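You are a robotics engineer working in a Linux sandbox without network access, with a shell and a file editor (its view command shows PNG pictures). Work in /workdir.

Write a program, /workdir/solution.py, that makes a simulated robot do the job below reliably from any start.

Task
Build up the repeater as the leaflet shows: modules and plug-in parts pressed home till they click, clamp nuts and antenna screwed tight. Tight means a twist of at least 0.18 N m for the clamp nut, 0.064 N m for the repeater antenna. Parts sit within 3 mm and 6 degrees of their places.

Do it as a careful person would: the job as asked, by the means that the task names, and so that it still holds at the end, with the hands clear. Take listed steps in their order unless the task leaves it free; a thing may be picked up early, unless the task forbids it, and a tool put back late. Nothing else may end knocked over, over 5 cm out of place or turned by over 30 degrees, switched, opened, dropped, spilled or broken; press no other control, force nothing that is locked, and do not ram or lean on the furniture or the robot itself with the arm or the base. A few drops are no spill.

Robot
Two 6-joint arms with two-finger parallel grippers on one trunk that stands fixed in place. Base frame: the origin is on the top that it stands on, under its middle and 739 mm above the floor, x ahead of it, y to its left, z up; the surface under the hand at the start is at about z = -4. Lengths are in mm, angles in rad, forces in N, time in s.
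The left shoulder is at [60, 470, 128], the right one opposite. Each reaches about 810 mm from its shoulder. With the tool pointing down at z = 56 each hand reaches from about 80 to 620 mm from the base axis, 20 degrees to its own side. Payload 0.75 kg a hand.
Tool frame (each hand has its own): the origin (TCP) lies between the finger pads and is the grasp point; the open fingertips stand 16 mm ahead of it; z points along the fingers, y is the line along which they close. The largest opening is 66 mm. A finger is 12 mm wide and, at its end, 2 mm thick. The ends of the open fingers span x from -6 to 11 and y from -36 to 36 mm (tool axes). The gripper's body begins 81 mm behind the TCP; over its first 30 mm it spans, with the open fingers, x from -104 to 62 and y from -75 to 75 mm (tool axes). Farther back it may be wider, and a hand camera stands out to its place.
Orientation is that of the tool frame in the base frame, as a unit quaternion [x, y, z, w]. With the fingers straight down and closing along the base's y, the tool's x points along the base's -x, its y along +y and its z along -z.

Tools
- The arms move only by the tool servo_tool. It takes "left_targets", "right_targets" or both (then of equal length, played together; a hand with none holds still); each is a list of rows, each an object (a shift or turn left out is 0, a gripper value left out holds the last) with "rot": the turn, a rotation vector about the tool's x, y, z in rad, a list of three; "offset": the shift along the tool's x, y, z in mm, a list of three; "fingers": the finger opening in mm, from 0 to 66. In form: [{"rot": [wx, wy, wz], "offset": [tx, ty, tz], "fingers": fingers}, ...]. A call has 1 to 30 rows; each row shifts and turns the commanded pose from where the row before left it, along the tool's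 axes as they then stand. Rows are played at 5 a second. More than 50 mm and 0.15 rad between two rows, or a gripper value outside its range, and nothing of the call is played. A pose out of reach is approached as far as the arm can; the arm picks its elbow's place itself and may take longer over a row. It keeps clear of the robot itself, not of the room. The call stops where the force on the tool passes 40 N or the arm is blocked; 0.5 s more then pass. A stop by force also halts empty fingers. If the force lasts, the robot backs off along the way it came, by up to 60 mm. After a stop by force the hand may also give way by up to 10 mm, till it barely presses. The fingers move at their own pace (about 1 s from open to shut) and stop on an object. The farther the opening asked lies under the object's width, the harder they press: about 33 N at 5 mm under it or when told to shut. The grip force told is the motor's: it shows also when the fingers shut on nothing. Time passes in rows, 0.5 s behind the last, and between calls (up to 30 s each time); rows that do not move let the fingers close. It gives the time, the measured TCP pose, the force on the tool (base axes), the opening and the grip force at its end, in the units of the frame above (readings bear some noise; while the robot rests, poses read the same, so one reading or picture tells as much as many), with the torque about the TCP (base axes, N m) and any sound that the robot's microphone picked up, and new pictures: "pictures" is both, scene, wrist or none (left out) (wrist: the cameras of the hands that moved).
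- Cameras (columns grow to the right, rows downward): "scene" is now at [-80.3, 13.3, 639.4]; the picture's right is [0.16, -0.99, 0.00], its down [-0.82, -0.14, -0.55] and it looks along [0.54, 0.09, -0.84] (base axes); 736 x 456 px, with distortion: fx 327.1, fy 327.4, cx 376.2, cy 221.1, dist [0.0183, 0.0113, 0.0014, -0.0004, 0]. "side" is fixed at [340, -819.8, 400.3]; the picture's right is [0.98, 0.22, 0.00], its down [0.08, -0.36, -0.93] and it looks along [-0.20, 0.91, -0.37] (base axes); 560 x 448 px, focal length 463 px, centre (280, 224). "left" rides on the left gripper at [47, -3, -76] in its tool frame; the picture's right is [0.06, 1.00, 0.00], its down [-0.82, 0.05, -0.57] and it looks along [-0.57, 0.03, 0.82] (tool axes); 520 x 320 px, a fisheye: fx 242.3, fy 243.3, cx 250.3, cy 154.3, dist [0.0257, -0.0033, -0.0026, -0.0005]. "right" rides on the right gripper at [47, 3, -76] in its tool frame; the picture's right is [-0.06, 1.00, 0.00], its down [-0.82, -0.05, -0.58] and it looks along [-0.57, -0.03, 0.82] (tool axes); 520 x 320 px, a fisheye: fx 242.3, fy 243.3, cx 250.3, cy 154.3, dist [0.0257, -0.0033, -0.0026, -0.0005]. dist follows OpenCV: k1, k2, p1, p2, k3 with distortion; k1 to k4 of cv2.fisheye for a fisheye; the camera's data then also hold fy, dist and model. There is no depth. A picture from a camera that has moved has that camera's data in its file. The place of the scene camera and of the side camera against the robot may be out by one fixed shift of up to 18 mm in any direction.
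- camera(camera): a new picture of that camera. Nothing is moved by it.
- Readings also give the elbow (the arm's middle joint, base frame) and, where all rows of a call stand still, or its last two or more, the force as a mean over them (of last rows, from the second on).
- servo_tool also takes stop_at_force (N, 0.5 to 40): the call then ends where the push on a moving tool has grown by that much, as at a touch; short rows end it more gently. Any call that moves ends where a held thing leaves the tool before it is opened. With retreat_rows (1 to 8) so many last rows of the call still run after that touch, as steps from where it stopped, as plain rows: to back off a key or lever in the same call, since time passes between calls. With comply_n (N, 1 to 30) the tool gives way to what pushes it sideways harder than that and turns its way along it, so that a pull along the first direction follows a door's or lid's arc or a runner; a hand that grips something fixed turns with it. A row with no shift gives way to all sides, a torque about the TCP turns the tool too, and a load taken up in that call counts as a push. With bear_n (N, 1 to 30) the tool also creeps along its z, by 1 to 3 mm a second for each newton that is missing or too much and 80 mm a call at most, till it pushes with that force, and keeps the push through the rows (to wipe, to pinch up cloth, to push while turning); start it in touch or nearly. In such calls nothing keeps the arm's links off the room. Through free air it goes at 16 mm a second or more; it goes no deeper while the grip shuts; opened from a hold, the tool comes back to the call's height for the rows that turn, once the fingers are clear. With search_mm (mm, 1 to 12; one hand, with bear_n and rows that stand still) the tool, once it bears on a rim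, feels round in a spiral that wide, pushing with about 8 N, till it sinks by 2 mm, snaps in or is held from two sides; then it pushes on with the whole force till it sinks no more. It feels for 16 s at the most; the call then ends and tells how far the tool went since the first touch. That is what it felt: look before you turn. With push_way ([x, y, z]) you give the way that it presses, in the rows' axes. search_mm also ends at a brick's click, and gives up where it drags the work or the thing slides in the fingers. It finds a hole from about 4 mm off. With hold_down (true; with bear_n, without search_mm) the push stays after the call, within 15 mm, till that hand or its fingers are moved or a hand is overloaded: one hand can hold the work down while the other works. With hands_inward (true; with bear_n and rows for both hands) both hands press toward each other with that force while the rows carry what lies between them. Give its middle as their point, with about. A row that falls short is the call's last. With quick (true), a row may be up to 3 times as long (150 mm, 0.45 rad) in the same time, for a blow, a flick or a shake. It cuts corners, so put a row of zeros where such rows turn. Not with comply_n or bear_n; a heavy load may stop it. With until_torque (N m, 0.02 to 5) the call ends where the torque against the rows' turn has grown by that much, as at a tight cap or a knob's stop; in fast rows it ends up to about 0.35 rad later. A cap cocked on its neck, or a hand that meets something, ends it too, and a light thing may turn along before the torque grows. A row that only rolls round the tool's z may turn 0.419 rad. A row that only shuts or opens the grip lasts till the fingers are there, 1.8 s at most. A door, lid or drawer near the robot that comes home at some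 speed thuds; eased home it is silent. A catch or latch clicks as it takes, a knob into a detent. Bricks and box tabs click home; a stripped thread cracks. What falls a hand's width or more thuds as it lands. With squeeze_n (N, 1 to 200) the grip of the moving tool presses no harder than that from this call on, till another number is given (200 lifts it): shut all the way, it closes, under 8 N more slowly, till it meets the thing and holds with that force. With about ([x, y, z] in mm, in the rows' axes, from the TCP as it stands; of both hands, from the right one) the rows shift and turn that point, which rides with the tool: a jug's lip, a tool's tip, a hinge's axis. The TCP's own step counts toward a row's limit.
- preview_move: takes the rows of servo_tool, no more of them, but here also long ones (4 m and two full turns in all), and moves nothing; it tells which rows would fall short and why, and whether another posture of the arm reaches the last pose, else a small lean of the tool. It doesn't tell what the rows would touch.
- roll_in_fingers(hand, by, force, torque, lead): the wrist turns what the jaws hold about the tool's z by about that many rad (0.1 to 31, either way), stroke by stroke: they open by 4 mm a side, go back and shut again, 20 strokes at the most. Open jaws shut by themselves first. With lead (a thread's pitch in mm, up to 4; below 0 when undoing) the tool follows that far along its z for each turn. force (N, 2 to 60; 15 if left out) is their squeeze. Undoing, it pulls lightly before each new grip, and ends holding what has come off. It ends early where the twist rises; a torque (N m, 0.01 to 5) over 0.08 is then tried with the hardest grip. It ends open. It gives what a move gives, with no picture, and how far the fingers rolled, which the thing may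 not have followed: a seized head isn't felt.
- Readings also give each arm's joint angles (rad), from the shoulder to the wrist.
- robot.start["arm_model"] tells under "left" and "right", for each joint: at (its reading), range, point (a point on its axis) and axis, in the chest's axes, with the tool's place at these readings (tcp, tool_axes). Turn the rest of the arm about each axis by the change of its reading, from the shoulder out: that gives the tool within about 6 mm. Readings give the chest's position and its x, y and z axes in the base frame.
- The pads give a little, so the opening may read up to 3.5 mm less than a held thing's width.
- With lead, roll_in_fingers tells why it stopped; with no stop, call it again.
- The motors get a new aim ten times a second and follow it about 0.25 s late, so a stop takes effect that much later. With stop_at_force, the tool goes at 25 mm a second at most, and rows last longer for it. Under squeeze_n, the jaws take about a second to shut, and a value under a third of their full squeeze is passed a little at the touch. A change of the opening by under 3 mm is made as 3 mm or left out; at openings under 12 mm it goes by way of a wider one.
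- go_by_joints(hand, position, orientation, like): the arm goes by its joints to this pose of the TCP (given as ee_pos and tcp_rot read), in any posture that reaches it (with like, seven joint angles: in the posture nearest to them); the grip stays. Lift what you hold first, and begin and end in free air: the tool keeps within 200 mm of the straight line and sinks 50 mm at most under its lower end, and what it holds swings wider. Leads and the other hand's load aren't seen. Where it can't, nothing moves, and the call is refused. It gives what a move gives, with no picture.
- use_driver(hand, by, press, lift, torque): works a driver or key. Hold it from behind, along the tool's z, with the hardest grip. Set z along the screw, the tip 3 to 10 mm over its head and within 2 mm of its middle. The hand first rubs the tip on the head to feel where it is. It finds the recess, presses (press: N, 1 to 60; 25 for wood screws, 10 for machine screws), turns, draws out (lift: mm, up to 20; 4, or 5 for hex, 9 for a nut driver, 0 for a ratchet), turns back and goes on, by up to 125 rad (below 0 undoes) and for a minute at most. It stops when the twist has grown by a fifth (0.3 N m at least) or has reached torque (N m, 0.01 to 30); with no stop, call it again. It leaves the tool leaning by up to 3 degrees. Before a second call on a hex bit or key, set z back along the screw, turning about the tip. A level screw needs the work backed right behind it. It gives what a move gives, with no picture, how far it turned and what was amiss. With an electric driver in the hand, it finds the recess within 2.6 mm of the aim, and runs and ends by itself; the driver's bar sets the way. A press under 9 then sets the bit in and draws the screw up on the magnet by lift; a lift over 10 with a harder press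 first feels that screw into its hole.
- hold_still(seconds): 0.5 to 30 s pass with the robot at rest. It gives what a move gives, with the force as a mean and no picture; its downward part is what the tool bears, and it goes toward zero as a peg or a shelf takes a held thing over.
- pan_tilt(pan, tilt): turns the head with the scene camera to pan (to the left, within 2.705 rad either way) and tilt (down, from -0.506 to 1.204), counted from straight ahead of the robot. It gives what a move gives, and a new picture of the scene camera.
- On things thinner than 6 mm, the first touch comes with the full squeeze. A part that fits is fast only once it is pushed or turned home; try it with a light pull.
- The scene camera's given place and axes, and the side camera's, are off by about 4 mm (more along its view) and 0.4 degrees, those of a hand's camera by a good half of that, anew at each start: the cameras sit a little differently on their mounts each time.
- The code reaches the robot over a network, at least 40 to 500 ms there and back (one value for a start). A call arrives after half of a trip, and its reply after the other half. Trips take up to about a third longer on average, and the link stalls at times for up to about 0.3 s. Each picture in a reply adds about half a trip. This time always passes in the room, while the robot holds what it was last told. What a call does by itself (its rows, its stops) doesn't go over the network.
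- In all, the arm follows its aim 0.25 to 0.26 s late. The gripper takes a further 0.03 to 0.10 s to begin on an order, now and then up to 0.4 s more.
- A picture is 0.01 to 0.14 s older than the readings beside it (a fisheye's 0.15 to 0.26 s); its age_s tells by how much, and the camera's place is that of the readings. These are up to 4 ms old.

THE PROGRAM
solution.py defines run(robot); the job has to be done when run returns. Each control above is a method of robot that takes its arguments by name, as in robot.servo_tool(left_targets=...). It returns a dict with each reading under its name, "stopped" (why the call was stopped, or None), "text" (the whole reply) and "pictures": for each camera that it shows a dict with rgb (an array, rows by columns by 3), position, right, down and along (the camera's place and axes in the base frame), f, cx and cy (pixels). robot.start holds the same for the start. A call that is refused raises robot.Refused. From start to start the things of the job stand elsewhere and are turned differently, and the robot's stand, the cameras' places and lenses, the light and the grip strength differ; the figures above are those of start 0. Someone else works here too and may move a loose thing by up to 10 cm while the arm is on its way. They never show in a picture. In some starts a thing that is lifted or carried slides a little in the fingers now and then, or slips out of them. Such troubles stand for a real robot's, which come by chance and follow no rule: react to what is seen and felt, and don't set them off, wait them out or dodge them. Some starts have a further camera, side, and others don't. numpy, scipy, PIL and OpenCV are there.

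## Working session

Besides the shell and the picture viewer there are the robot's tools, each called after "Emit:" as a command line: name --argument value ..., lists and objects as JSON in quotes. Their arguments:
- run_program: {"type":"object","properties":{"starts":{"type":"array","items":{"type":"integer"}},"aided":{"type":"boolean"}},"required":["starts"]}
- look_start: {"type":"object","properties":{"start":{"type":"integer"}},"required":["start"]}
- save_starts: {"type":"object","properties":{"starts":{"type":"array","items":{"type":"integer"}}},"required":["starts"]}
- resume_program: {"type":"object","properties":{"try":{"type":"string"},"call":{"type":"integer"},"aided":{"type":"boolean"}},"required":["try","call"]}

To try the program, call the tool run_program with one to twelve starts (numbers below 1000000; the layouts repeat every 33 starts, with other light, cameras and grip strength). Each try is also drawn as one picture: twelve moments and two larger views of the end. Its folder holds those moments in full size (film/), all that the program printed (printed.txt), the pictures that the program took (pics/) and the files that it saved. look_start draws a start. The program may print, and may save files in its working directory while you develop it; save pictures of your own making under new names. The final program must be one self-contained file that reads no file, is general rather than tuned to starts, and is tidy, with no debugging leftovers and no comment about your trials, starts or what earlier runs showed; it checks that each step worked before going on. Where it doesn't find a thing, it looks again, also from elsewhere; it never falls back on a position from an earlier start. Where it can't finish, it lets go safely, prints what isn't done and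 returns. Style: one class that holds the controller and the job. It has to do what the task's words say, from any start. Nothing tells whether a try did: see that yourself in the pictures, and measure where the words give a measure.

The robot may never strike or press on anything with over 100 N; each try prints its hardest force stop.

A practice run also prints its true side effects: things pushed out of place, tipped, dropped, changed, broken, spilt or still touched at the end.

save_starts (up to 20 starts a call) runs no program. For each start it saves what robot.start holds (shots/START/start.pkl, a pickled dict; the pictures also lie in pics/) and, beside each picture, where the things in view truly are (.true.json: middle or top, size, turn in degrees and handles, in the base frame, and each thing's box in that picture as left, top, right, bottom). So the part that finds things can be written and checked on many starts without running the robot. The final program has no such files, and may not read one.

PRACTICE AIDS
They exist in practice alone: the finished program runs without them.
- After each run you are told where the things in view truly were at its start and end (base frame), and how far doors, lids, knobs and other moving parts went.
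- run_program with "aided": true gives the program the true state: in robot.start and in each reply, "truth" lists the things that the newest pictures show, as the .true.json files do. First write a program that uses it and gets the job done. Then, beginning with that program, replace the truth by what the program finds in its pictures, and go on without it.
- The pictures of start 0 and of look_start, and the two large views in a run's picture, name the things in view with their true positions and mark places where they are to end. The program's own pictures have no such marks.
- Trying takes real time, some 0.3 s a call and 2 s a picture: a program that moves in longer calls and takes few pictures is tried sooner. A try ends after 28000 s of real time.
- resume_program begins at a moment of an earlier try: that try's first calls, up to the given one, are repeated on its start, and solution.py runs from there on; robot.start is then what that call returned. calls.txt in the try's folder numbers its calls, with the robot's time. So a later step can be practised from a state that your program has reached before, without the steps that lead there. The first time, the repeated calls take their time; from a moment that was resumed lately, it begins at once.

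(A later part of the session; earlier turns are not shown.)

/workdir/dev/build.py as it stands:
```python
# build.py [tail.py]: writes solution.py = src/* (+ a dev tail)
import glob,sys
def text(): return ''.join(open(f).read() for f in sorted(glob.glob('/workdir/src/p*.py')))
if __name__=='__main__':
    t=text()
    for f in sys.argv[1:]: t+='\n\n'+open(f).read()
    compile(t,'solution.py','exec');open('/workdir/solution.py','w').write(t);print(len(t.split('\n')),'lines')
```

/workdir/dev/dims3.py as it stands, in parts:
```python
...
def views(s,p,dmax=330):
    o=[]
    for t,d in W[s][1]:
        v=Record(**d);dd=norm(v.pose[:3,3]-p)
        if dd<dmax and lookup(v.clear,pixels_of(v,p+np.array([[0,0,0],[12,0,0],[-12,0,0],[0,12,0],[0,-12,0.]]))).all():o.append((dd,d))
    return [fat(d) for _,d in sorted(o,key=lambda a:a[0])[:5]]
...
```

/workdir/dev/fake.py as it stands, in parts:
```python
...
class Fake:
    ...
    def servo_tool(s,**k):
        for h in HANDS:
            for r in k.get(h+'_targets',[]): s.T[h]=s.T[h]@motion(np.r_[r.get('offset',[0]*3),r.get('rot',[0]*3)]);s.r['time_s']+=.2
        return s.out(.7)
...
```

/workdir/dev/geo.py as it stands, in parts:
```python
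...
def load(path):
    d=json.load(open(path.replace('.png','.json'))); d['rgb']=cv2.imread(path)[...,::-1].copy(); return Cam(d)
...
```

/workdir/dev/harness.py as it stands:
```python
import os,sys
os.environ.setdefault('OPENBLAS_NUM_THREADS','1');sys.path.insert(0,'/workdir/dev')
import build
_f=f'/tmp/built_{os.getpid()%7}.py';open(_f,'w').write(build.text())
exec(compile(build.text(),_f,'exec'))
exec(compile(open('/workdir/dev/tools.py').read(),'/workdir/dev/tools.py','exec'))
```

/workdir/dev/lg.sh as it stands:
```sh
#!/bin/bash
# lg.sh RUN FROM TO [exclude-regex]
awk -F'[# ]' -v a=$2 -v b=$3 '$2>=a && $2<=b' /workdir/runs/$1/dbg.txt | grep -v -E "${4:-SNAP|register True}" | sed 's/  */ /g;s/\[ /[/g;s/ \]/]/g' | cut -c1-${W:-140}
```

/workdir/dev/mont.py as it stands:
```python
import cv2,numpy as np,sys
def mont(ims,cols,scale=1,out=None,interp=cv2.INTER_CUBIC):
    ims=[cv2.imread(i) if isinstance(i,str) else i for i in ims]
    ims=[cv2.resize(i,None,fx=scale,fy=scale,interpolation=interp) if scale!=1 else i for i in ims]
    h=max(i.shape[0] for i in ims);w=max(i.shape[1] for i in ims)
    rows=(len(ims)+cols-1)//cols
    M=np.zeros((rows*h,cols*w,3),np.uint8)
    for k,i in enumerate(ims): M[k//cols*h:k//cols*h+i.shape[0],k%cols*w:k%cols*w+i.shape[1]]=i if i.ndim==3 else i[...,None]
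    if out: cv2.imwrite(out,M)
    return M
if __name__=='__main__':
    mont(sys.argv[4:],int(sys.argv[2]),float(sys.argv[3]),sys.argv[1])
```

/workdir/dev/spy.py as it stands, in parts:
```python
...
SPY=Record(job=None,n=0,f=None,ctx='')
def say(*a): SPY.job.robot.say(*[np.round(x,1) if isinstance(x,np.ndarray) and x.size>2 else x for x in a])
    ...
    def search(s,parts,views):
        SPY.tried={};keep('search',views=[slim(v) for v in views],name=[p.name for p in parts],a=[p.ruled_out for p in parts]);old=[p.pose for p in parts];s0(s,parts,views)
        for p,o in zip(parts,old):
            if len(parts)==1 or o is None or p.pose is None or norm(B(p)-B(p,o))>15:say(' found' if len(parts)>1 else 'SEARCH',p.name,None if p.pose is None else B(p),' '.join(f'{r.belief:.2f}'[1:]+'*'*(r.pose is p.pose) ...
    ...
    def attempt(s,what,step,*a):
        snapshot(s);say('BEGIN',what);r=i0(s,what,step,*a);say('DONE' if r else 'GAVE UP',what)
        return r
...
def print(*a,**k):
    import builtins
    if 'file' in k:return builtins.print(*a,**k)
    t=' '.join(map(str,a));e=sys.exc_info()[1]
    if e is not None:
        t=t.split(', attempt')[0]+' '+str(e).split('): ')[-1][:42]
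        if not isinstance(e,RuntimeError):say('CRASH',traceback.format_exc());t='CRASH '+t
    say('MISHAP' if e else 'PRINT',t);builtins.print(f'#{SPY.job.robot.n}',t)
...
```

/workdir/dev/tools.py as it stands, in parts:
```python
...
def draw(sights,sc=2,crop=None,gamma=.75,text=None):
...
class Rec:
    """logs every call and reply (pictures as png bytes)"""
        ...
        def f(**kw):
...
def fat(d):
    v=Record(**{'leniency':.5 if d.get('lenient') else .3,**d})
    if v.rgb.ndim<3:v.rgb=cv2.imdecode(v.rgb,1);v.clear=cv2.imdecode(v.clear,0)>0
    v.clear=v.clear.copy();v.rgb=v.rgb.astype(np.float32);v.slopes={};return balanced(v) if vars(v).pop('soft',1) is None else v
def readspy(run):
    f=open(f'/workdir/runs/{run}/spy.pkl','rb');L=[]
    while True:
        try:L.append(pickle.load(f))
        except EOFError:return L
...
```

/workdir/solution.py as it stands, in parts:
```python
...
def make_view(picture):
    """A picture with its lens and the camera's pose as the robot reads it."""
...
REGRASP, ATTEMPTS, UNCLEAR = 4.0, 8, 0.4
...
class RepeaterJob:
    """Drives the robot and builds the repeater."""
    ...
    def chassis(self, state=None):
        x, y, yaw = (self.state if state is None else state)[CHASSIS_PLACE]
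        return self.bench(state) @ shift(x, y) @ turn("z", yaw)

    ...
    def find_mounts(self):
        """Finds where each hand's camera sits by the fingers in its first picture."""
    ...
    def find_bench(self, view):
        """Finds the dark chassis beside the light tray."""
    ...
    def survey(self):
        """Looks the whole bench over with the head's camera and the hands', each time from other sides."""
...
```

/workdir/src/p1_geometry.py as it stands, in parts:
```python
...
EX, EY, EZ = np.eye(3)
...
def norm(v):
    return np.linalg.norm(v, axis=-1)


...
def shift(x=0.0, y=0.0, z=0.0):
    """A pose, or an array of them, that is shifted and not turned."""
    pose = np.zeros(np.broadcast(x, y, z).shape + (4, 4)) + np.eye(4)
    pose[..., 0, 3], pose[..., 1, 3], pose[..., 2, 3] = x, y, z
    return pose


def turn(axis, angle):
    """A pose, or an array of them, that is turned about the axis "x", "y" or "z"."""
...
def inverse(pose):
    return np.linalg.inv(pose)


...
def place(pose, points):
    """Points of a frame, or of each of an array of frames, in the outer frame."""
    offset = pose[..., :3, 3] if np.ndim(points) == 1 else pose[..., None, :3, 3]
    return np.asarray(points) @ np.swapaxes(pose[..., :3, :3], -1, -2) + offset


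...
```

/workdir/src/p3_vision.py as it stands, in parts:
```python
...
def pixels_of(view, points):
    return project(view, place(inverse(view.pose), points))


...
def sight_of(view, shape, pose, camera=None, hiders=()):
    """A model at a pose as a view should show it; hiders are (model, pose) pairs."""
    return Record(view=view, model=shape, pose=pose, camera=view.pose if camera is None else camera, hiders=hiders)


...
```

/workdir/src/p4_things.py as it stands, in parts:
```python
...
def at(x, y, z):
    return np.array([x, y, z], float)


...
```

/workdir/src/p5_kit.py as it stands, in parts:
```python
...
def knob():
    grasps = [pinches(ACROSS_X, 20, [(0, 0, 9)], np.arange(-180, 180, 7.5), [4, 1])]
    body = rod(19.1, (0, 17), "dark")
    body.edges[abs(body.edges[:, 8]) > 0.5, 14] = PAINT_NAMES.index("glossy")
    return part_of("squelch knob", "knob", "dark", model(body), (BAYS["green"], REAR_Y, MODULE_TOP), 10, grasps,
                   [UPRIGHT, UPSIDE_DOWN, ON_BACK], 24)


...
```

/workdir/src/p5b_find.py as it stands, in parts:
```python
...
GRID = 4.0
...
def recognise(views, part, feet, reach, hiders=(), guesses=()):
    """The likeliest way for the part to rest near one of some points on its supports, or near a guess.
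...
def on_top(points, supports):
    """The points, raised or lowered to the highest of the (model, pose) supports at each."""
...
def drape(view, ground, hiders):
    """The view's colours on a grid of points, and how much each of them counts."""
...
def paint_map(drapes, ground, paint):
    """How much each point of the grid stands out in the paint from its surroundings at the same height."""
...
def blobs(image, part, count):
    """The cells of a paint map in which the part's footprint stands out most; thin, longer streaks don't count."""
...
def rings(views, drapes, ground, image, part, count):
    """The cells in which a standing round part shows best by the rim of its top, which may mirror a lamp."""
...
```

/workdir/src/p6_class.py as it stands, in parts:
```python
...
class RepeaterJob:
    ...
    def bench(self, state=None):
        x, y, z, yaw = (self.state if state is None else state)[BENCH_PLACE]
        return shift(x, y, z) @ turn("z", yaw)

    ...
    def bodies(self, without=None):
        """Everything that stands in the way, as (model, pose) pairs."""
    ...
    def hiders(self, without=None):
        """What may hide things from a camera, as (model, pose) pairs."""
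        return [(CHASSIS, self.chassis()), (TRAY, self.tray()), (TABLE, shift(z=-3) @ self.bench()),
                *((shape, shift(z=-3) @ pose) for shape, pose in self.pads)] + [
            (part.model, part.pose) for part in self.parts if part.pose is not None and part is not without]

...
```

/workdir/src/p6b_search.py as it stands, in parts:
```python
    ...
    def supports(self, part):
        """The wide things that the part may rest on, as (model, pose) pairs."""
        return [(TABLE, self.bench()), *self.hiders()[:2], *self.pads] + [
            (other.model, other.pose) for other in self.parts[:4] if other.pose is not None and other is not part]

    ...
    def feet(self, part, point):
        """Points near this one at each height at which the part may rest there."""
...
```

View /workdir/v/a.png

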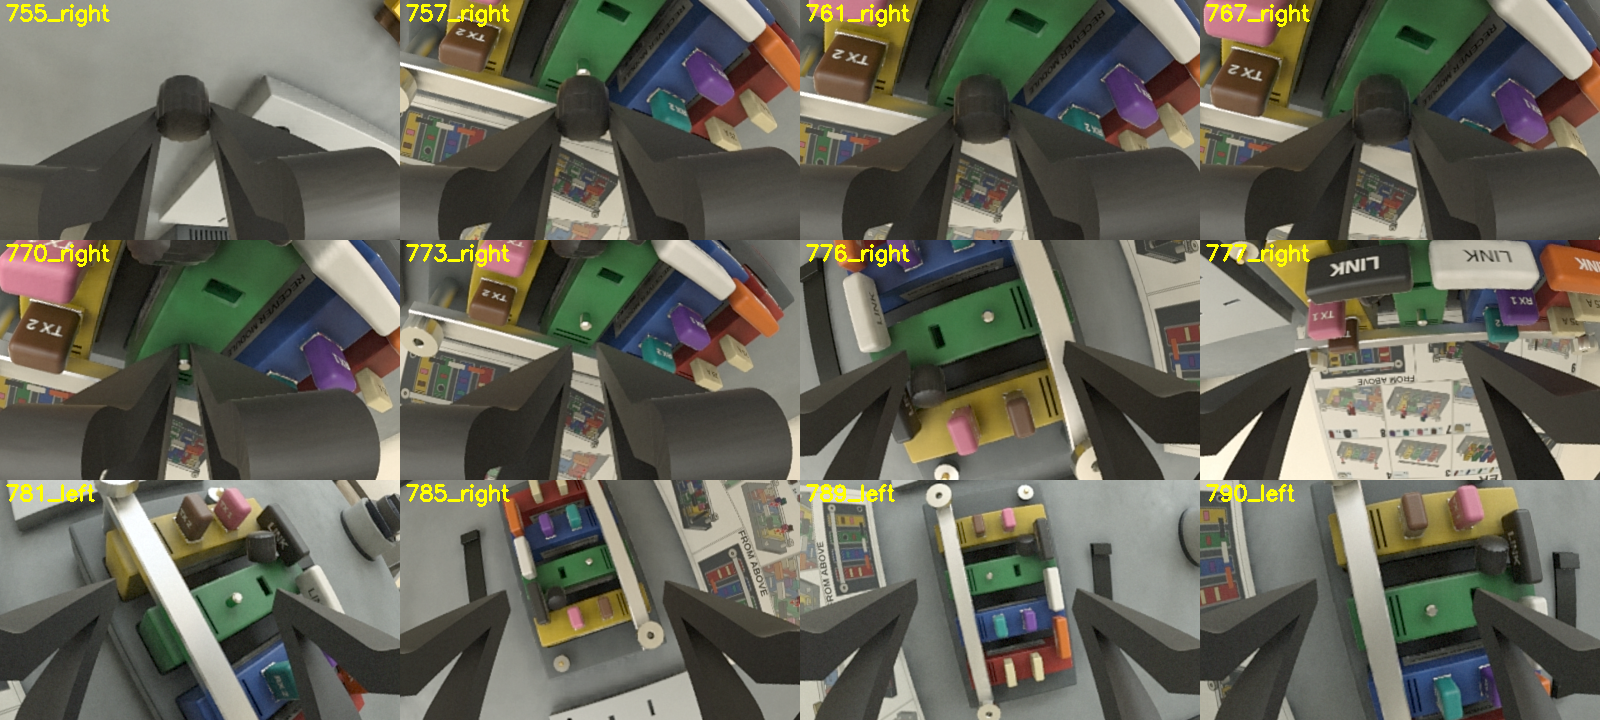

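```bash
cd /workdir && grep -n "def feet" -A62 solution.py | cut -d- -f2- ; sed -n '/^def recognise/,/^def [a-qs-z]/p' solution.py; grep -n "def supports" -A6 solution.py
```

```text
1521:    def feet(self, part, point):
        """Points near this one at each height at which the part may rest there."""
        around = point + max(0.4 * np.median(part.size), 12) * np.array([0 * EX, EX, -EX, EY, -EY])
        levels = on_top(around, self.supports(part))[:, 2]
        if part.kind == "bar":
            return [at(*point[:2], z) for z in np.unique([levels.max(), *self.bench()[2, 3] + (0, BAR_REST)])]
        stacked = np.maximum(levels, on_top(around, self.hiders(part))[:, 2])
        return [at(*point[:2], z) for z in np.unique([*levels, stacked[0], stacked.max()])]

    def survey(self):
        """Looks the whole bench over with the head's camera and the hands', each time from other sides."""
        self.park()
        self.command("pan_tilt", pan=0.1, tilt=1.1)
        scene, again = self.last_view("scene"), self.state[BENCH_PLACE].any()
        if again:
            self.register(scene)
        elif not self.find_bench(scene):
            raise RuntimeError("the chassis and the tray are not seen")
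        views = []
        for hand, outlooks in OUTLOOKS.items():
            for x, y, bearing in outlooks + again * self.dice.uniform(-50, 50, np.shape(outlooks)):
                views.append(self.look_at([hand], place(self.bench(), at(x, y, 10)), 300, bearing=bearing * DEG))
        for view in filter(None, views):
            view.pose = self.camera_of(view, self.state)
        return [scene, *filter(None, views)]

    def search(self, parts, views):
        """Gives each of these parts the pose that the views bear out best, or else only a trace of where it may be."""
        lasts = {part.name: [] if part.pose is None else [part.pose] for part in parts}
        for part in parts:
            part.pose = None
        x, y = np.meshgrid(np.arange(-600, 720, GRID), np.arange(-420, 360, GRID))
        ground = on_top(place(self.bench(), np.dstack([x, y, 0 * x])), self.supports(parts[0]))
        parts = sorted(parts, key=lambda part: (part.size.max() < 100, part.holder is None, PAINTS[part.paint] is None,
                                                -part.size.max()))
        for height, group in itertools.groupby(parts, lambda part: 22 if part.size.max() > 100 else 8):
            drapes = [drape(view, ground + height * EZ, self.bodies()[1:]) for view in views]
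            for part in group:
                hints = [place(pose, part.middle) for pose in lasts[part.name]]
                hints += [] if part.holder is None else [place(self.tray(), part.holder)]
                hints = [np.unravel_index(norm((ground - point)[..., :2]).argmin(), x.shape) for point in hints]
                others = [(other.model, other.pose) for other in self.parts if other.pose is not None
                          and (PAINTS[part.paint] is None or other.paint == part.paint)]
                image = sum(paint_map(drapes, ground, tint) for tint in part.tints)
                rounds = rings(views, drapes, ground, image, part, 4) if part.kind in ("nut", "knob") else []
                cells = [(i, j) for i, j in hints + rounds + blobs(image, part, 24)
                         if all(norm(ground[i, j, :2] - point[:2]) > 22 for point in part.ruled_out)
                         and clearance(np.r_[ground[i, j] + height * EZ, 0][None], others) > 2]
                best, part.trace = 0.4, shift(*ground[cells[0]]) @ part.rests[0] if cells else None
                for (rank, (i, j)), choice in itertools.product(enumerate(cells), range(min(len(views), 2))):
                    if best > 0.84 - 0.005 * rank:
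                        break
                    view = views[np.argsort([-weights[i - 2:i + 3, j - 2:j + 3].sum() for _, weights in drapes])[choice]]
                    result = recognise([view], part, self.feet(part, ground[i, j]), 1.3 * height, self.hiders(part),
                                       lasts[part.name] if (i, j) in hints[:1] else ())
                    if PAINTS[part.paint] is None and len(views) > 2 and 0.4 < result.belief < 0.8:
                        others = [other for other in views if other is not view]
                        result.belief = second_opinion(others, part, result, self.hiders(part))
                    merit = result.belief - 0.005 * rank + 0.2 * ((i, j) in hints and result.belief > 0.55)
                    if merit > best and not self.is_taken(part, result.pose):
                        best, part.pose = merit + 0.04, result.pose
                for view in views:
                    view.slopes.clear()
def recognise(views, part, feet, reach, hiders=(), guesses=()):
    """The likeliest way for the part to rest near one of some points on its supports, or near a guess.

    The result's belief tells how well the pictures bear it out, and sure whether they tell its ends apart.
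    """
    flips, poses = {"module": "xyz", "nut": "x", "knob": "x"}.get(part.kind, ""), []
    step = np.clip(0.045 * norm(views[-1].pose[:3, 3] - feet[0]) / part.size.max(), 0.05, 0.3)
    for foot, rest in itertools.product(feet, part.rests[::1 + (part.kind in ("module", "knob"))] + part.stands):
        turns = max(len(part.twins) if abs(rest[2, 2]) > 0.9 else 1, 2 if flips else 1)
        poses += list(shift(*foot) @ turn("z", np.arange(0, 6.28 / turns, step)) @ rest)

    def flatness(pose):
        return max(((pose @ part.twins)[:, 2, :3] @ rest[2, :3]).max() for rest in part.rests)

    def unlikely(pose):
        return 0.15 * (part.holder is None and flatness(pose) < 0.7)

    def merit(result):
        result.belief = result.share * max(credit(view, part, result.pose, hiders) for view in views)
        result.belief *= 0.5 if unsound(part, result.pose, hiders) else min(0.3 + result.sought.sum() / 13, 1)
        return result.belief * result.sought.sum() / (result.sought.sum() + 4) - unlikely(result.pose)

    def ends(result):
        if part.kind == "module":
            return markings(views, part, result.pose, hiders)
        return np.full(2, plainness(views, part, result.pose))

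    best = max(best_of(views, part, poses, reach, RESTING, hiders, unlikely=unlikely), key=merit)
    best = max(best, *(refit(views, part, pose, RESTING, hiders) for pose in (*guesses, best.pose)), key=merit)
    if 0.4 * (not guesses) < best.belief < 0.8:
        poses = [*guesses, best.pose, *(propped(part, best.pose) if guesses else ())]
        leaning = max((refit(views, part, pose, LEANING, hiders, 3) for pose in poses), key=merit)
        best = leaning if leaning.belief > best.belief + 0.12 else best
    told = not flips
    if flips:
        body = part.model.boxes[0][:, 2].mean()
        pivot = shift(z=body if tipped(best.pose) else min(part.middle[2], body))
        results = [best] + [refit(views, part, best.pose @ pivot @ turn(axis, np.pi) @ inverse(pivot), RESTING, hiders, 1)
                            for axis in flips]
        best = max(results, key=lambda result: merit(result) + 0.15 * ends(result).sum())
        collared = part.kind == "nut" and tipped(best.pose) and merit(best) > min(map(merit, results)) + 0.08
        told = collared or ends(best).min() > 0.45
    plain = flatness(best.pose) > 0.97 and part.kind != "antenna" and not on_end(part, best.pose)
    best.sure = told and (plain or len(views) > 1)
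    return best


def second_opinion(views, part, result, hiders):
1511:    def supports(self, part):
1512-        """The wide things that the part may rest on, as (model, pose) pairs."""
1513-        return [(TABLE, self.bench()), *self.hiders()[:2], *self.pads] + [
1514-            (other.model, other.pose) for other in self.parts[:4] if other.pose is not None and other is not part]
1515-
1516-    def is_taken(self, part, pose):
1517-        """Whether the part's middle would lie in the body of one that is already fast."""
```

```bash
cd /workdir && sed -n '/    def find_mounts/,/^$/p;/    def take_stock/,/^$/p' solution.py; sed -n '/^def credit/,/^$/p;/^def rings/,/^$/p' solution.py; sed -n '/^def unsound/,/^$/p' solution.py | tail -5; grep -n "def restore" -A12 dev/tools.py | cut -c1-200; awk '$1>=700 && $1<=735{printf "%s:%s%s ", $1,$2,($4=="servo_tool"?"":$4)}' runs/049_start532/calls.txt; grep pan_tilt runs/049_start532/calls.txt | head -3
```

```text
    def find_mounts(self):
        """Finds where each hand's camera sits by the fingers in its first picture."""
        for hand in HANDS:
            view = make_view(self.reading["pictures"][hand])
            self.mounts[hand] = inverse(self.read_pose(hand)) @ view.pose
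            fingers, own = fingers_model(self.opening(hand)), MOUNTS[hand]
            result, mount = max(((fit(lambda x: [sight_of(view, fingers, np.eye(4), nudged(mount, x))], FIRST_DOUBT[own], 4), mount)
                                 for mount in self.mounts[hand] @ shift(z=np.arange(-9, 13, 3))),
                                key=lambda pair: pair[0].share - 0.004 * pair[0].strain ** 2)
            if result.share > 0.6:
                self.mounts[hand], self.state[own], self.doubt[own, own] = mount, result.x, result.cov

    def take_stock(self):
        """Finds the bench, the parts and the pad that the clamp bar lies on."""
        self.search(self.parts, self.survey())
        for part in self.parts:
            if part.kind == "bar" and part.pose is not None:
                pose = shift(*part.pose[:2, 3], self.bench()[2, 3] + BAR_REST) @ turn("z", heading(part.pose[:2, 0]))
                self.pads = [(BAR_PAD, pose)]

def credit(view, part, pose, hiders):
    """How far a fit is to be believed: less where the paint doesn't keep to its outline or much is hidden."""
    line = outline(sight_of(view, part.model, pose, hiders=hiders))
    own = np.isin(line.paints, [PAINT_NAMES.index(part.paint), *TWO_WAY])
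    if not own.any():
        return 0.55 * line.unhidden
    inset = np.clip(2.5 * norm(line.flow[own, :1, :3]), 1.5, 4) * line.normals[own]
    found = chroma(sample(view.rgb, line.pixels[own] + np.array([-inset, inset])))
    if PAINTS[part.paint] is None:
        return min(1, 0.3 + np.mean(abs(found[0]) < 0.085)) * line.unhidden ** 0.6
    ratio = found / chroma(PAINTS[part.paint])
    within, beyond = np.mean((abs(np.angle(ratio)) < 0.2) & (abs(ratio) > [[0.35], [0.6]]) & (abs(ratio) < 1.45), 1)
    return min(1, 0.3 + 1.4 * within) * min(1, 1.1 - beyond) * line.unhidden ** 0.2

def rings(views, drapes, ground, image, part, count):
    """The cells in which a standing round part shows best by the rim of its top, which may mirror a lamp."""
    total = np.zeros(image.shape)
    for view, (_, weights) in zip(views, drapes):
        seen = weights > 0
        tops = ground[seen] + part.top * EZ
        centres = pixels_of(view, tops)
        for spoke in turn("z", np.arange(0, 360, 30) * DEG)[:, :3, 0]:
            pixels = pixels_of(view, tops + part.size[0] / 2 * spoke)
            slope = lookup(edge_field(view, "any"), pixels) * (unit(pixels - centres) @ [1, -1j])
            total[seen] += weights[seen] * np.maximum(abs(slope.real) - abs(slope.imag), 0) / 12
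    score = total / (sum(weights for _, weights in drapes) + 0.2)
    return peaks(score - cv2.blur(score, (15, 15)) + 0.2 * np.minimum(cv2.blur(image, (5, 5)), 1), 7)[:count]

    on_pins = part.kind in FLAT_PLUGS and pose[2, 2] > 0.8
    sunk = any((shape is TABLE and lowest < frame[2, 3] + (9 if on_pins else -3))
               or ((shape is CHASSIS or shape is TRAY) and clearance(core, [(shape, frame)]) < -1) for shape, frame in supports)
    return sunk or not (borne[-1] or (borne[:-1] & borne[-2::-1]).any())

67:def restore(j,path):
68-    d=pickle.load(open('/workdir/runs/'+path,'rb'))
69-    for p,q,h in zip(j.parts,d.pop('parts'),d.pop('held')):
70-        vars(p).update(q)
71-        if h:j.held=p
72-    vars(j).update(d)
73-    if len(j.state)<34:j.state=np.r_[j.state,0,0,0];j.doubt=np.pad(j.doubt,(0,3))+np.diag(np.r_[np.zeros(31),1e-2,1e-2,1e-6])
700:2088.9 701:2090.3 702:2092.0 703:2110.5 704:2111.6go_by_joints 705:2112.9 706:2115.3 707:2117.0 708:2118.2 709:2120.1 710:2121.5 711:2124.6 712:2126.2 713:2131.9 714:2137.8 715:2143.9 716:2149.0 717:2153.7 718:2158.2 719:2164.3 720:2168.8 721:2173.3 722:2177.6 723:2182.4 724:2186.7 725:2191.0 726:2195.2 727:2198.2 728:2202.6 729:2209.4 730:2216.3 731:2222.4 732:2227.0 733:2238.3 734:2243.7 735:2248.3 6 19.0 s pan_tilt
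738 2259.9 s pan_tilt
789 2518.1 s pan_tilt
```

```bash
cd /workdir && cat runs/049_start532/pics/008_scene.json | tr -d ' \n' | cut -c1-400; echo; cat > dev/x11.py <<'EOF'
RESUME=None
import json
def run(robot):
    global ATTEMPTS
    robot=Rec(robot);j=SPY.job=RepeaterJob(robot)
    rows=[{'fingers':66.,'offset':[0,0,-10]}]*4+[{}]*5
    j.reading=robot.servo_tool(left_targets=rows,right_targets=rows,pictures='wrist');j.find_mounts()
    d='/workdir/runs/049_start532/pics/008_scene';p=json.load(open(d+'.json'));p['rgb']=cv2.imread(d+'.png')[...,::-1].copy()
    view=make_view(p);view.hand=None;view.given=view.pose;say('bench',j.find_bench(view))
    for p in j.parts[:16]:p.pose,p.seated=j.chassis()@p.seat,True
    j.attempt('look',lambda:j.search(j.parts[17:],j.survey()))
    k=j.parts[16];k.pose=j.chassis()@k.seat;ATTEMPTS=2
    j.attempt(k.name,j.install,k)
    j.attempt('withdrawing',j.withdraw)
EOF
python dev/build.py dev/spy.py dev/x11.py; sed -n '/^def make_view/,/^$/p' solution.py
```

```text
{"position":[-88.3,7.1,631.1],"right":[0.0988,-0.9951,0.0],"down":[-0.8861,-0.088,-0.4552],"along":[0.4529,0.045,-0.8904],"f":383.4,"cx":376.2,"cy":221.1,"fy":383.8,"dist":[0.0183,0.0113,0.0014,-0.0004,0],"model":"radial","age_s":0.13}

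2410 lines
def make_view(picture):
    """A picture with its lens and the camera's pose as the robot reads it."""
    left, _, right = np.linalg.svd(np.stack([picture[k] for k in ("right", "down", "along")], 1))
    rgb, fisheye = np.asarray(picture["rgb"], np.float32), picture.get("model") == "fisheye"
    v, u = np.indices(rgb.shape[:2])
    return balanced(Record(
        rgb=rgb, pose=pose_of(picture["position"], left @ right),
        focal=np.array([picture["f"], picture.get("fy", picture["f"])]), centre=np.array([picture["cx"], picture["cy"]]),
        dist=np.array(picture.get("dist", np.zeros(5)), float), fisheye=fisheye, slopes={}, leniency=0.3,
        clear=np.hypot(u - picture["cx"], v - picture["cy"]) * fisheye < 1.09 * picture["f"]))
```

Emit:
resume_program --try "049_start532" --call 712 --aided true

```text
start 532: the program ran to its end; ended at 2659 s after 94 calls; force stops 0; side effects: none; picture: runs/050_start532/film.png
truly, at the start (base frame, mm): clamp bar middle [225.0, 92.0, 10.0], turned -92.0 degrees; power module middle [269.0, 552.0, 9.0], turned 141.0 degrees; receiver module middle [93.0, 270.0, 9.0], turned 145.0 degrees; control module middle [420.0, 265.0, 9.0], turned 95.0 degrees; transmitter module middle [437.0, 389.0, 9.0], turned -152.0 degrees; orange link plug middle [574.0, -272.0, -1.0], turned -179.0 degrees; white link plug middle [169.0, -47.0, -1.0], turned 93.0 degrees; black link plug middle [328.0, -91.0, -1.0], turned 163.0 degrees; purple channel crystal middle [489.0, -20.0, -1.0], turned 43.0 degrees; teal channel crystal middle [568.0, -192.0, -1.0], turned -88.0 degrees; pink channel crystal middle [194.0, -126.0, -1.0], turned 107.0 degrees; brown channel crystal middle [190.0, -276.0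, -1.0], turned -47.0 degrees; blade fuse middle [141.0, 85.0, -2.0], turned -114.0 degrees; blade fuse middle [166.0, -188.0, -2.0], turned -31.0 degrees; plan key middle [331.0, -323.0, 24.0], turned -86.0 degrees; squelch knob middle [570.0, -339.0, 2.0], turned 73.0 degrees
truly, at the end (base frame, mm): clamp bar middle [419.0, 73.0, 70.0], turned 94.0 degrees; power module middle [367.0, 149.0, 35.0], turned -86.0 degrees; receiver module middle [371.0, 97.0, 35.0], turned -86.0 degrees; control module middle [375.0, 45.0, 40.0], turned -86.0 degrees; transmitter module middle [378.0, -7.0, 35.0], turned -86.0 degrees; orange link plug middle [321.0, 120.0, 70.0], turned 94.0 degrees; white link plug middle [325.0, 68.0, 70.0], turned 93.0 degrees; black link plug middle [329.0, 16.0, 70.0], turned 94.0 degrees; purple channel crystal middle [355.0, 96.0, 73.0], turned 93.0 degrees; teal channel crystal middle [385.0, 98.0, 73.0], turned 94.0 degrees; pink channel crystal middle [362.0, -8.0, 73.0], turned 95.0 degrees; brown channel crystal middle [392.0, -6.0, 73.0], turned 93.0 degrees; blade fuse middle [381.0, 150.0, 71.0], turned 93.0 degrees; blade fuse middle [351.0, 148.0, 72.0], turned 93.0 degrees; plan key middle [308.0, -289.0, 24.0], turned -83.0 degrees; squelch knob middle [347.0, 18.0, 68.0], turned 73.0 degrees
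#57 squelch knob it is not seen
#91 squelch knob it is not seen
```

```bash
cd /workdir && W=150 dev/lg.sh 050_start532 0 58 | head -24; grep -n "def slim\|def unslim\|def load\|def draw\|^def " dev/tools.py | cut -c1-120; ls dev/*.py | tr '\n' ' ' | sed 's/dev\///g' | cut -c1-900; grep -l "spy.pkl" dev/*.py | tr '\n' ' '
```

```text
#1 2130 bench True
#1 2130 BEGIN look
#1 2130 CALL survey
#19 2208 second_opinion 0.73/65 [268.9 145.1 -44.4 5.5 -0.2 17.]
#19 2208 found plan key [390. -70. 31.] .86*
#19 2208 found antenna [388. 93. 48.] .68*
#19 2208 DONE look
#19 2208 BEGIN squelch knob
#20 2215 inspect squelch knob left 0.67 False [48. 27. 86.] [-0.5 0.8 0.1] [0.74]
#22 2224 inspect squelch knob left 0.31 False [41. 24. 81.] [-0. -1. 0.] [0.27, 0.53]
#24 2234 second_opinion 0.45/50 [24.7 4.5 10.4 -27.8 103.2 114.5]
#24 2234 second_opinion 0.46/18 [84.7 -60.5 -5.1 132.9 121.3 -0.2]
#24 2234 second_opinion 0.42/19 [85. -60.6 -5.2 132.9 121.4 -0.1]
#24 2234 second_opinion 0.00/0 [361.2 66.2 -43.9 15.1 -119.6 -119.7]
#24 2234 second_opinion 0.29/32 [25.9 -58.8 8.9 6.9 -124.1 -123.9]
#24 2234 second_opinion 0.24/1 [-127. 22.4 9.7 -4. 125.4 -125.4]
#24 2234 second_opinion 0.54/4 [-34. -360.9 -62.6 28.6 111.1 111.1]
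#24 2234 second_opinion 0.00/0 [-134.3 27.4 24.1 -0. -0. 85.]
#24 2234 second_opinion 0.00/0 [442.7 -269. -62.8 10.1 122.3 122.4]
#24 2234 SEARCH squelch knob [50. 28. 83.] .32 .50* .48 .48 .30 .32 .25 .33 .31 .29 .51 .18 .19 .29 .24 .31 .27 .38 .20 .36 .36 .11 .38 .34 .23 .27 .2
#25 2242 inspect squelch knob left 0.67 False [51. 26. 81.] [-0.3 0.9 -0.3] [0.72]
#27 2252 inspect squelch knob left 0.44 True [52. 25. 79.] [-0.3 -0.9 0.3] [0.7, 0.17]
#27 2252 second_opinion 0.42/21 [84.9 -61.1 -4.9 133. 121.2 -0.2]
#27 2252 second_opinion 0.39/22 [85.2 -61. -4.9 133. 121.3 -0.1]
7:def loadpic(path):
9:def draw(sights,sc=2,crop=None,gamma=.75,text=None):
25:def truth(s):
48:def readlog(run):
54:def pic(r,c):
56:def slim(v):
58:def fat(d):
62:def readspy(run):
67:def restore(j,path):
ant.py ant2.py at.py audit.py bA.py bB.py bC.py bD.py bG.py bP.py bR.py bR2.py bR3.py bS.py bS2.py bU.py bUs.py bV.py bW.py ba.py barstat.py bench.py build.py col.py core.py cr.py crop.py dims.py dims2.py dims3.py dims4.py drags.py dyn.py dyn2.py dyn3.py dyn4.py e1.py e2.py e3.py e4.py e5.py e6.py e7.py e8.py e9.py e_bar.py e_blk.py e_press.py ed.py ends.py fake.py fin.py fing.py fing2.py fing3.py geo.py geo1.py geo2.py geo3.py geo4.py gs.py harness.py kin.py kin1.py kin2.py kin3.py knobs.py knobstat.py lag.py land.py lands.py lands2.py lands3.py lint.py mkS.py mont.py mov.py mp.py mz.py near.py nut2.py nuts.py ortho.py ov.py pics.py plot.py recs.py spy.py sum.py t1.py t10.py t100.py t101.py t102.py t103.py t104.py t105.py t106.py t11.py t12.py t13.py t14.py t15.py t16.py t17.py t18.py t19.py t2.py t20.py t21.py t22.py t23.py t24.py t25.py t26.py t27.py t28.py t29.py t3.py t30.py t31.py 
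dev/spy.py dev/t22.py dev/tools.py 
```

```bash
cd /workdir && sed -n 56,66p dev/tools.py | cut -c1-220; cat dev/at.py | cut -c1-220 | head -14; sed -n '/^def drape/,/^def rings/p' solution.py
```

```text
def slim(v):
    return dict(vars(v),rgb=cv2.imencode('.png',np.clip(v.rgb+.5,0,255).astype(np.uint8))[1],clear=cv2.imencode('.png',v.clear.astype(np.uint8))[1],slopes={})
def fat(d):
    v=Record(**{'leniency':.5 if d.get('lenient') else .3,**d})
    if v.rgb.ndim<3:v.rgb=cv2.imdecode(v.rgb,1);v.clear=cv2.imdecode(v.clear,0)>0
    v.clear=v.clear.copy();v.rgb=v.rgb.astype(np.float32);v.slopes={};return balanced(v) if vars(v).pop('soft',1) is None else v
def readspy(run):
    f=open(f'/workdir/runs/{run}/spy.pkl','rb');L=[]
    while True:
        try:L.append(pickle.load(f))
        except EOFError:return L
# at.py RUN x y z from to [maxdist] [mm] : crops of all pictures that show a base-frame point
from harness import *
import glob
run=sys.argv[1];P=np.array(list(map(float,sys.argv[2:5])));a,b=int(sys.argv[5]),int(sys.argv[6]);D=float(sys.argv[7]) if len(sys.argv)>7 else 350;mm=float(sys.argv[8]) if len(sys.argv)>8 else 70
T=[]
for f in sorted(glob.glob(f'/workdir/runs/{run}/pics/*.png'),key=lambda f:int(os.path.basename(f).split('_')[0])):
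    n=int(os.path.basename(f).split('_')[0])
    if not a<=n<=b:continue
    d=json.load(open(f.replace('.png','.json')))
    dist=norm(np.array(d['position'])-P)
    if dist>D:continue
    v=make_view(loadpic(f));q=place(inverse(v.pose),P)
    if q[2]<30:continue
    p=project(v,q)
def drape(view, ground, hiders):
    """The view's colours on a grid of points, and how much each of them counts."""
    points = place(inverse(view.pose), ground)
    pixels = project(view, points)
    seen = lookup(view.clear, pixels) & (points[..., 2] > 0)
    seen[seen] = unhidden(view.pose[:3, 3], ground[seen], hiders)
    steepness = (view.pose[2, 3] - ground[..., 2]) / norm(points)
    return sample(view.rgb, pixels), np.float32(seen * np.maximum(steepness - 0.3, 0) * (300 / norm(points)) ** 2)


def paint_map(drapes, ground, paint):
    """How much each point of the grid stands out in the paint from its surroundings at the same height."""
    total, tiers = 0, np.rint(ground[..., 2] - ground[..., 2].min())
    gain = np.where((tiers == TRAY_AT[2]) & (paint == "light"), 4, 1)
    plain = PAINTS[paint] is None or paint in ("beige", "brown")
    for colours, weights in drapes:
        level = np.float32(likeness(colours, paint))
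        for tier, limit in itertools.product(np.unique(tiers), (np.inf, 1, 0.5) if plain else ()):
            some = np.float32((tiers == tier) & (weights > 0) & (abs(level) < limit))
            level -= (tiers == tier) * cv2.blur(level * some, (31, 31)) / (cv2.blur(some, (31, 31)) + 1e-4)
        greyness = np.clip(1.8 - 14 * abs(chroma(colours)), 0, 1) if PAINTS[paint] is None else 1
        total += weights * greyness * np.clip(gain * level, 0, 1.5)
    return total / (sum(weights for _, weights in drapes) + 0.01)


def peaks(score, width):
    """The cells that are the highest within a width, the best first."""
    cells = np.argwhere((score == ndimage.maximum_filter(score, width)) & (score > 0.06))
    return [tuple(cell) for cell in cells[np.argsort(-score[tuple(cells.T)])]]


def blobs(image, part, count):
    """The cells of a paint map in which the part's footprint stands out most; thin, longer streaks don't count."""
    width, length = np.sort(part.size)[1:] / 2 / GRID
    x, y = np.mgrid[(slice(-int(length) - 4, int(length) + 5),) * 2]
    yaws = np.arange(0, np.pi, min(0.2, 0.6 * width / length))[:, None, None]
    along, across = abs(x * np.cos(yaws) + y * np.sin(yaws)), abs(y * np.cos(yaws) - x * np.sin(yaws))
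    if part.kind != "module":
        image = image - np.max([cv2.morphologyEx(image, cv2.MORPH_OPEN, np.uint8(line))
                                for line in (along < length + 3.5) & (across < 0.5)], 0)
    score = np.zeros_like(image)
    for out in np.maximum(along - length, across - width):
        inner, ring = out < 0, (out > 1) & (out < 4)
        score = np.maximum(score, cv2.filter2D(image, -1, inner / inner.sum() - 0.8 * ring / ring.sum()))
    return peaks(score, int(width + length) + 1)[:count]


def rings(views, drapes, ground, image, part, count):
```

```bash
cd /workdir && python dev/build.py >/dev/null; cd dev && cat harness.py | cut -c1-200 | head; cat > k1.py <<'EOF'
from harness import *
from mont import mont
L=readspy('050_start532')
class R: start={}
def job(rec):
    j=RepeaterJob(R);j.state=rec['state']
    for p,(pose,s) in zip(j.parts,rec['parts']):p.pose,p.seated=pose,s
    return j
if __name__=='__main__':
  T=[]
  for tag,n,rec in L:
    if tag!='search' or rec['name']!=['squelch knob'] or n not in (24,59,60,61,62,63):continue
    j=job(rec);k=j.parts[16];k.pose=None;views=[fat(v) for v in rec['views']];P=place(j.chassis(),at(51.5,-29.6,75))
    x, y = np.meshgrid(np.arange(-600, 720, GRID), np.arange(-420, 360, GRID))
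    ground = on_top(place(j.bench(), np.dstack([x, y, 0 * x])), j.supports(k))
    drapes = [drape(view, ground + 8 * EZ, j.bodies()[1:]) for view in views];image=paint_map(drapes,ground,'dark')
    cells=rings(views, drapes, ground, image, k, 4)+blobs(image,k,24)
    print(n,len(views),[(r,round(norm((ground[c]-P)[:2]))) for r,c in enumerate(cells) if norm((ground[c]-P)[:2])<30],[round(f[2]-j.bench()[2,3]) for f in j.feet(k,P)])
    for v in views[:4]:
        r=recognise([v],k,j.feet(k,P),10,j.hiders(k));print(' ',round(r.belief,2),round(r.share,2),r.sought.round(),place(inverse(j.chassis()),place(r.pose,k.middle)).round(),(inverse(j.chassis())@r.pose)[:3,2].round(1))
        g=j.chassis()@shift(51.5,-29.6,75)@turn('z',-.3)@turn('y',np.pi/2)@shift(*-k.middle)
        c=np.int0(pixels_of(v,P[None])[0]) if hasattr(np,'int0') else pixels_of(v,P[None])[0].astype(int)
        im=draw([sight_of(v,k.model,r.pose,hiders=j.hiders(k))],4);T.append(im[max(c[1]*4-160,0):c[1]*4+160,max(c[0]*4-200,0):c[0]*4+200])
  print([(t,n) for t,n,r in L if t=='search'])
  mont(T,4,out='/workdir/v/a.png')
EOF
python k1.py
```

```text
import os,sys
os.environ.setdefault('OPENBLAS_NUM_THREADS','1');sys.path.insert(0,'/workdir/dev')
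import build
_f=f'/tmp/built_{os.getpid()%7}.py';open(_f,'w').write(build.text())
exec(compile(build.text(),_f,'exec'))
exec(compile(open('/workdir/dev/tools.py').read(),'/workdir/dev/tools.py','exec'))
24 3 [(3, 18), (13, 15)] [39, 72]
  0.45 0.53 [24.] [ 41. -27.  81.] [-0.2 -1.   0. ]
  0.3 0.65 [15.] [ 51. -31.  82.] [ 1. -0. -0.]
  0.39 0.52 [11.] [ 51. -37.  82.] [-0.1  1.  -0. ]
[('search', 19), ('search', 24), ('search', 27), ('search', 45), ('search', 46), ('search', 52), ('search', 52), ('search', 54), ('search', 57), ('search', 70), ('search', 75), ('search', 82), ('search', 82), ('search', 85), ('search', 86)]
```

View /workdir/v/a.png

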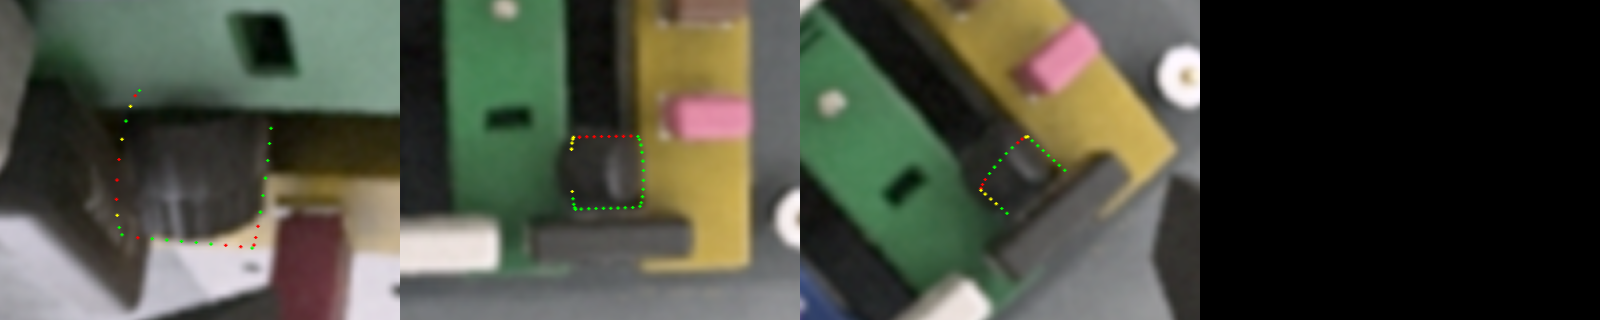

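```bash
cd /workdir && python - <<'EOF'
import cv2,numpy as np,json
d='runs/049_start532/pics/'
ims=[]
for n in ['755','756','757','761','767','770']:
    p=json.load(open(d+n+'_right.json'));R=np.array([p['right'],p['down'],p['along']])
    # tool axes from nominal mount
    M=np.array([[-0.06,1,0],[-0.82,-0.05,-0.58],[-0.57,-0.03,0.82]]);T=R.T@M
    print(n,p['position'],(np.array(p['position'])+T@(np.array([0,0,16])-[47,3,-76])).round(1),T[:,2].round(2),T[:,0].round(2))
    im=cv2.imread(d+n+'_right.png')[30:170,175:315];im=cv2.resize(np.uint8(255*(im/255)**.55),None,fx=2.2,fy=2.2,interpolation=cv2.INTER_CUBIC);ims.append(im)
cv2.imwrite('v/a.png',np.hstack(ims[1:]))
EOF
awk '$1>=690 && $1<=712{printf "%s:%s ", $1,$2}' runs/049_start532/calls.txt
```

```text
755 [603.4, -399.7, 106.2] [ 565.  -330.5   39.7] [-0.26  0.31 -0.92] [ 0.37 -0.84 -0.39]
756 [334.8, 4.5, 177.2] [401.3  36.4 104.8] [ 0.29  0.13 -0.95] [-0.82 -0.48 -0.32]
757 [336.1, 5.7, 162.5] [403.6  38.7  91.5] [ 0.3   0.14 -0.95] [-0.81 -0.48 -0.34]
761 [339.3, 2.7, 139.0] [409.1  39.1  71.9] [ 0.33  0.19 -0.93] [-0.8  -0.46 -0.39]
767 [334.1, 4.4, 138.6] [402.5  39.6  69.6] [ 0.32  0.17 -0.94] [-0.8  -0.48 -0.37]
770 [334.2, 2.6, 132.2] [402.6  37.2  62.8] [ 0.32  0.16 -0.94] [-0.8  -0.48 -0.36]
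690:2047.6 691:2050.2 692:2051.7 693:2054.2 694:2061.4 695:2063.6 696:2065.8 697:2084.7 698:2085.8 699:2087.1 700:2088.9 701:2090.3 702:2092.0 703:2110.5 704:2111.6 705:2112.9 706:2115.3 707:2117.0 708:2118.2 709:2120.1 710:2121.5 711:2124.6 712:2126.2 
```

View /workdir/v/a.png

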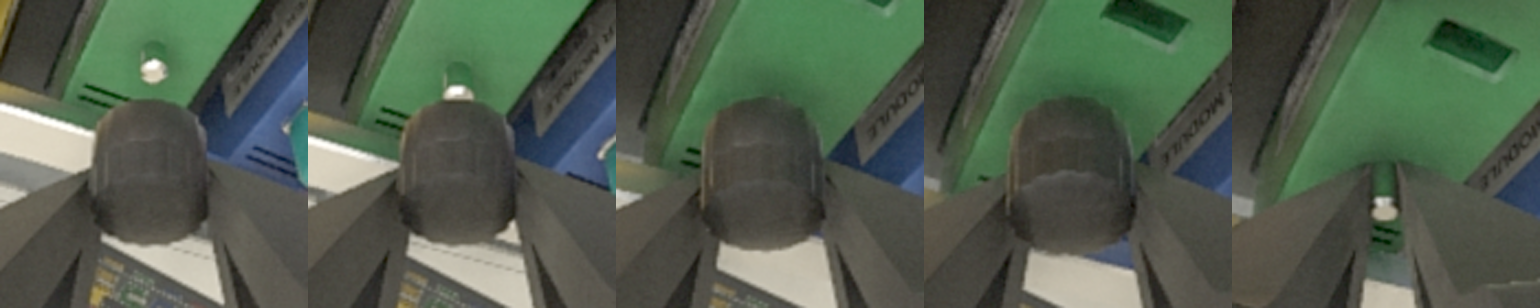

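```bash
cd /workdir/dev && sed -n 30,53p tools.py | cut -c1-200; ls ../runs/*/log.pkl | wc -l
```

```text
        s.r=robot;s.start=robot.start;s.Refused=robot.Refused;s.f=open('log.pkl','wb');s.n=0;s.last=robot.start;s.put('start',{},robot.start)
        s.out=open('dbg.txt','w');s.truth=robot.start.get('truth')
    def say(s,*a):
        print(f"#{s.n} {s.last['time_s']:.0f}",*a,file=s.out,flush=True)
    def put(s,name,kw,r):
        r=dict(r);r['pictures']={c:dict(p,rgb=cv2.imencode('.png',np.asarray(p['rgb'],np.uint8))[1]) for c,p in (r.get('pictures') or {}).items()}
        pickle.dump((name,kw,r),s.f);s.f.flush()
    def __getattr__(s,name):
        def f(**kw):
            try:r=getattr(s.r,name)(**kw)
            except s.r.Refused as e:
                s.say('REFUSED',name,e);s.put(name,kw,{'refused':str(e)});raise
            s.n+=1;s.last=r if 'time_s' in r else s.last;s.put(name,kw,r)
            if r.get('pictures'):s.truth=r.get('truth')
            ex=[l for l in r['text'].split('\n') if l.strip() and not l.startswith(('time_s','left_','right_','chest','head pan','left joints allow','right joints allow','stops so far'))]
            if ex or r['stopped']:s.say(f"   {name}:",str(r['stopped'])[:60],'|',' / '.join(ex)[:500])
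            return r
        return f
def readlog(run):
    f=open(f'/workdir/runs/{run}/log.pkl','rb');L=[]
    while True:
        try:n,kw,r=pickle.load(f)
        except EOFError:return L
        L.append((n,kw,r))
72
```

```bash
cd /workdir && cat > dev/knob2.py <<'EOF'
import glob,re,numpy as np,collections
rows=[]
for f in sorted(glob.glob('/workdir/runs/*/dbg.txt')):
    t=open(f).read()
    m=re.search(r'BEGIN squelch knob(.*?)(DONE|GAVE UP) squelch knob',t,re.S)
    if not m:continue
    L=m.group(1).split('\n');cur=None
    for l in L:
        if 'servo_tool:' in l and ('felt' in l or 'search' in l):
            cur=dict(run=f.split('/')[3],text=l.split('|',1)[1].strip(),miss=[],snap=False,mis=False,press=False);rows.append(cur)
        if cur is None:continue
        if ' miss ' in l:cur['miss'].append(re.sub(' +',' ',l.split('miss')[1].split(']')[0])+']'+('IN' if ' IN ' in l else 'out'))
        if re.search('snap|click',l) and 'servo_tool' in l:cur['snap']=True
        if ' press ' in l:cur['press']=True
        if 'MISHAP' in l and not cur['snap']:cur['mis']=True;cur=None
if __name__=='__main__':
    C=collections.defaultdict(collections.Counter)
    for r in rows:C[re.sub(r'-?\d+\.?\d*','N',r['text'].split(' / ')[0])[:170]][(r['miss'][0][-3:].strip(']') if r['miss'] else '-','snap' if r['snap'] else 'mishap' if r['mis'] else 'no')]+=1
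    for k,v in C.items():print(k,dict(v))
EOF
python dev/knob2.py
```

```text
(no output)
```

```bash
cd /workdir && for r in 036_start389 038_start453; do sed -n '/BEGIN squelch knob/,/DONE squelch knob/p' runs/$r/dbg.txt | grep -E "servo_tool| miss " | cut -c1-330; done
```

```text
#693 1782    servo_tool: None | the left tool went since the first touch: [-0.5, -1.3, -1.6]
#695 1784 miss [ 2.6  0.   6.8 -0.6  0.3 -0.5] [-0.6  0.9  3.9] out aim [0. 0.] lag [0.1 0.1 0. ]
#699 1803    servo_tool: stopped in row 3 (left hand): it sank and bears again, or is | the left tool went since the first touch: [-1.9, 0.6, -2.6] / stopped in row 3 (left hand): it sank and bears again, or is held from two sides; the commanded pose is now the measured one
#701 1805 miss [ 0.3 -2.8  4.   1.1 -1.1 -0.2] [ 2.6 -3.7  4.6] out aim [0. 0.] lag [0.5 0.5 0. ]
#705 1825    servo_tool: stopped in row 3 (left hand): it sank and bears again, or is | the left tool went since the first touch: [0.8, 3.1, -8.7] / stopped in row 3 (left hand): it sank and bears again, or is held from two sides; the commanded pose is now the measured one
#707 1827 miss [ 0.2  2.3 -3.5 -3.2  1.8 -0.2] [-0.6  1.2  2.9] IN aim [0. 0.] lag [-0.   0.1 -0.1]
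#711 1833 miss [-0.2  2.5 -3.6 -2.   1.  -0. ] [ 0.8  0.9 10.4] IN aim [0. 0.] lag [-0.2  0.   0.7]
#719 1847    servo_tool: None | heard: snap
#689 2048    servo_tool: stopped in row 3 (right hand): it sank and bears again, or i | the right tool went since the first touch: [-0.3, 0.1, -2.7] / stopped in row 3 (right hand): it sank and bears again, or is held from two sides; the commanded pose is now the measured one
#691 2050 miss [-2.8 -0.6  1.2  1.8  3.1 -0.9] [-1.4 -5.6  0.3] IN aim [0. 0.] lag [ 0.1  0.2 -0.2]
#694 2056 miss [-2.4 -0.6  1.4  2.2  2.8 -0.5] [ 4.  13.1  7.5] IN aim [0. 0.] lag [-0.1 -0.3  0.1]
#706 2092    servo_tool: None | heard: snap
```

```bash
cd /workdir && sed -i "s/('felt' in l or 'search' in l)/'first touch' in l/" dev/knob2.py && cat > dev/knob3.py <<'EOF'
from knob2 import *
C=collections.defaultdict(list)
for r in rows:
    if int(r['run'][:3])<28 or not r['miss']:continue
    t=r['text'];why=re.search(r'hand\): (.{0,28})',t);why=why.group(1) if why else 'ran out'
    z=float(re.search(r'touch: \[(.*?)\]',t).group(1).split(',')[2])
    C[(why,r['miss'][0][-3:].strip(']'),('press' if r['press'] else 'snap') if r['snap'] else 'mishap' if r['mis'] else 'no')].append(z)
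for k,v in sorted(C.items()):print(k,len(v),np.percentile(v,[0,25,50,75,100]).round(1) if len(v)>8 else sorted(v))
EOF
cd dev; python knob3.py
```

```text
('it sank and bears again, or ', 'IN', 'mishap') 5 [-9.4, -8.8, -4.6, -2.9, -0.2]
('it sank and bears again, or ', 'IN', 'press') 13 [-10.1  -9.5  -8.7  -7.1  -2.7]
('it sank and bears again, or ', 'IN', 'snap') 52 [-10.1  -9.2  -8.8  -8.   -1.1]
('it sank and bears again, or ', 'out', 'no') 10 [-6.3 -5.4 -5.1 -4.2 -2.6]
('ran out', 'IN', 'mishap') 2 [-2.1, -0.7]
('ran out', 'IN', 'no') 1 [-2.8]
('ran out', 'IN', 'press') 2 [-7.9, 0.0]
('ran out', 'IN', 'snap') 18 [-3.3 -0.6 -0.2 -0.1  0.2]
('ran out', 'out', 'no') 4 [-2.9, -1.6, -1.1, -1.1]
('the force on the tool passed', 'IN', 'snap') 1 [-0.3]
```

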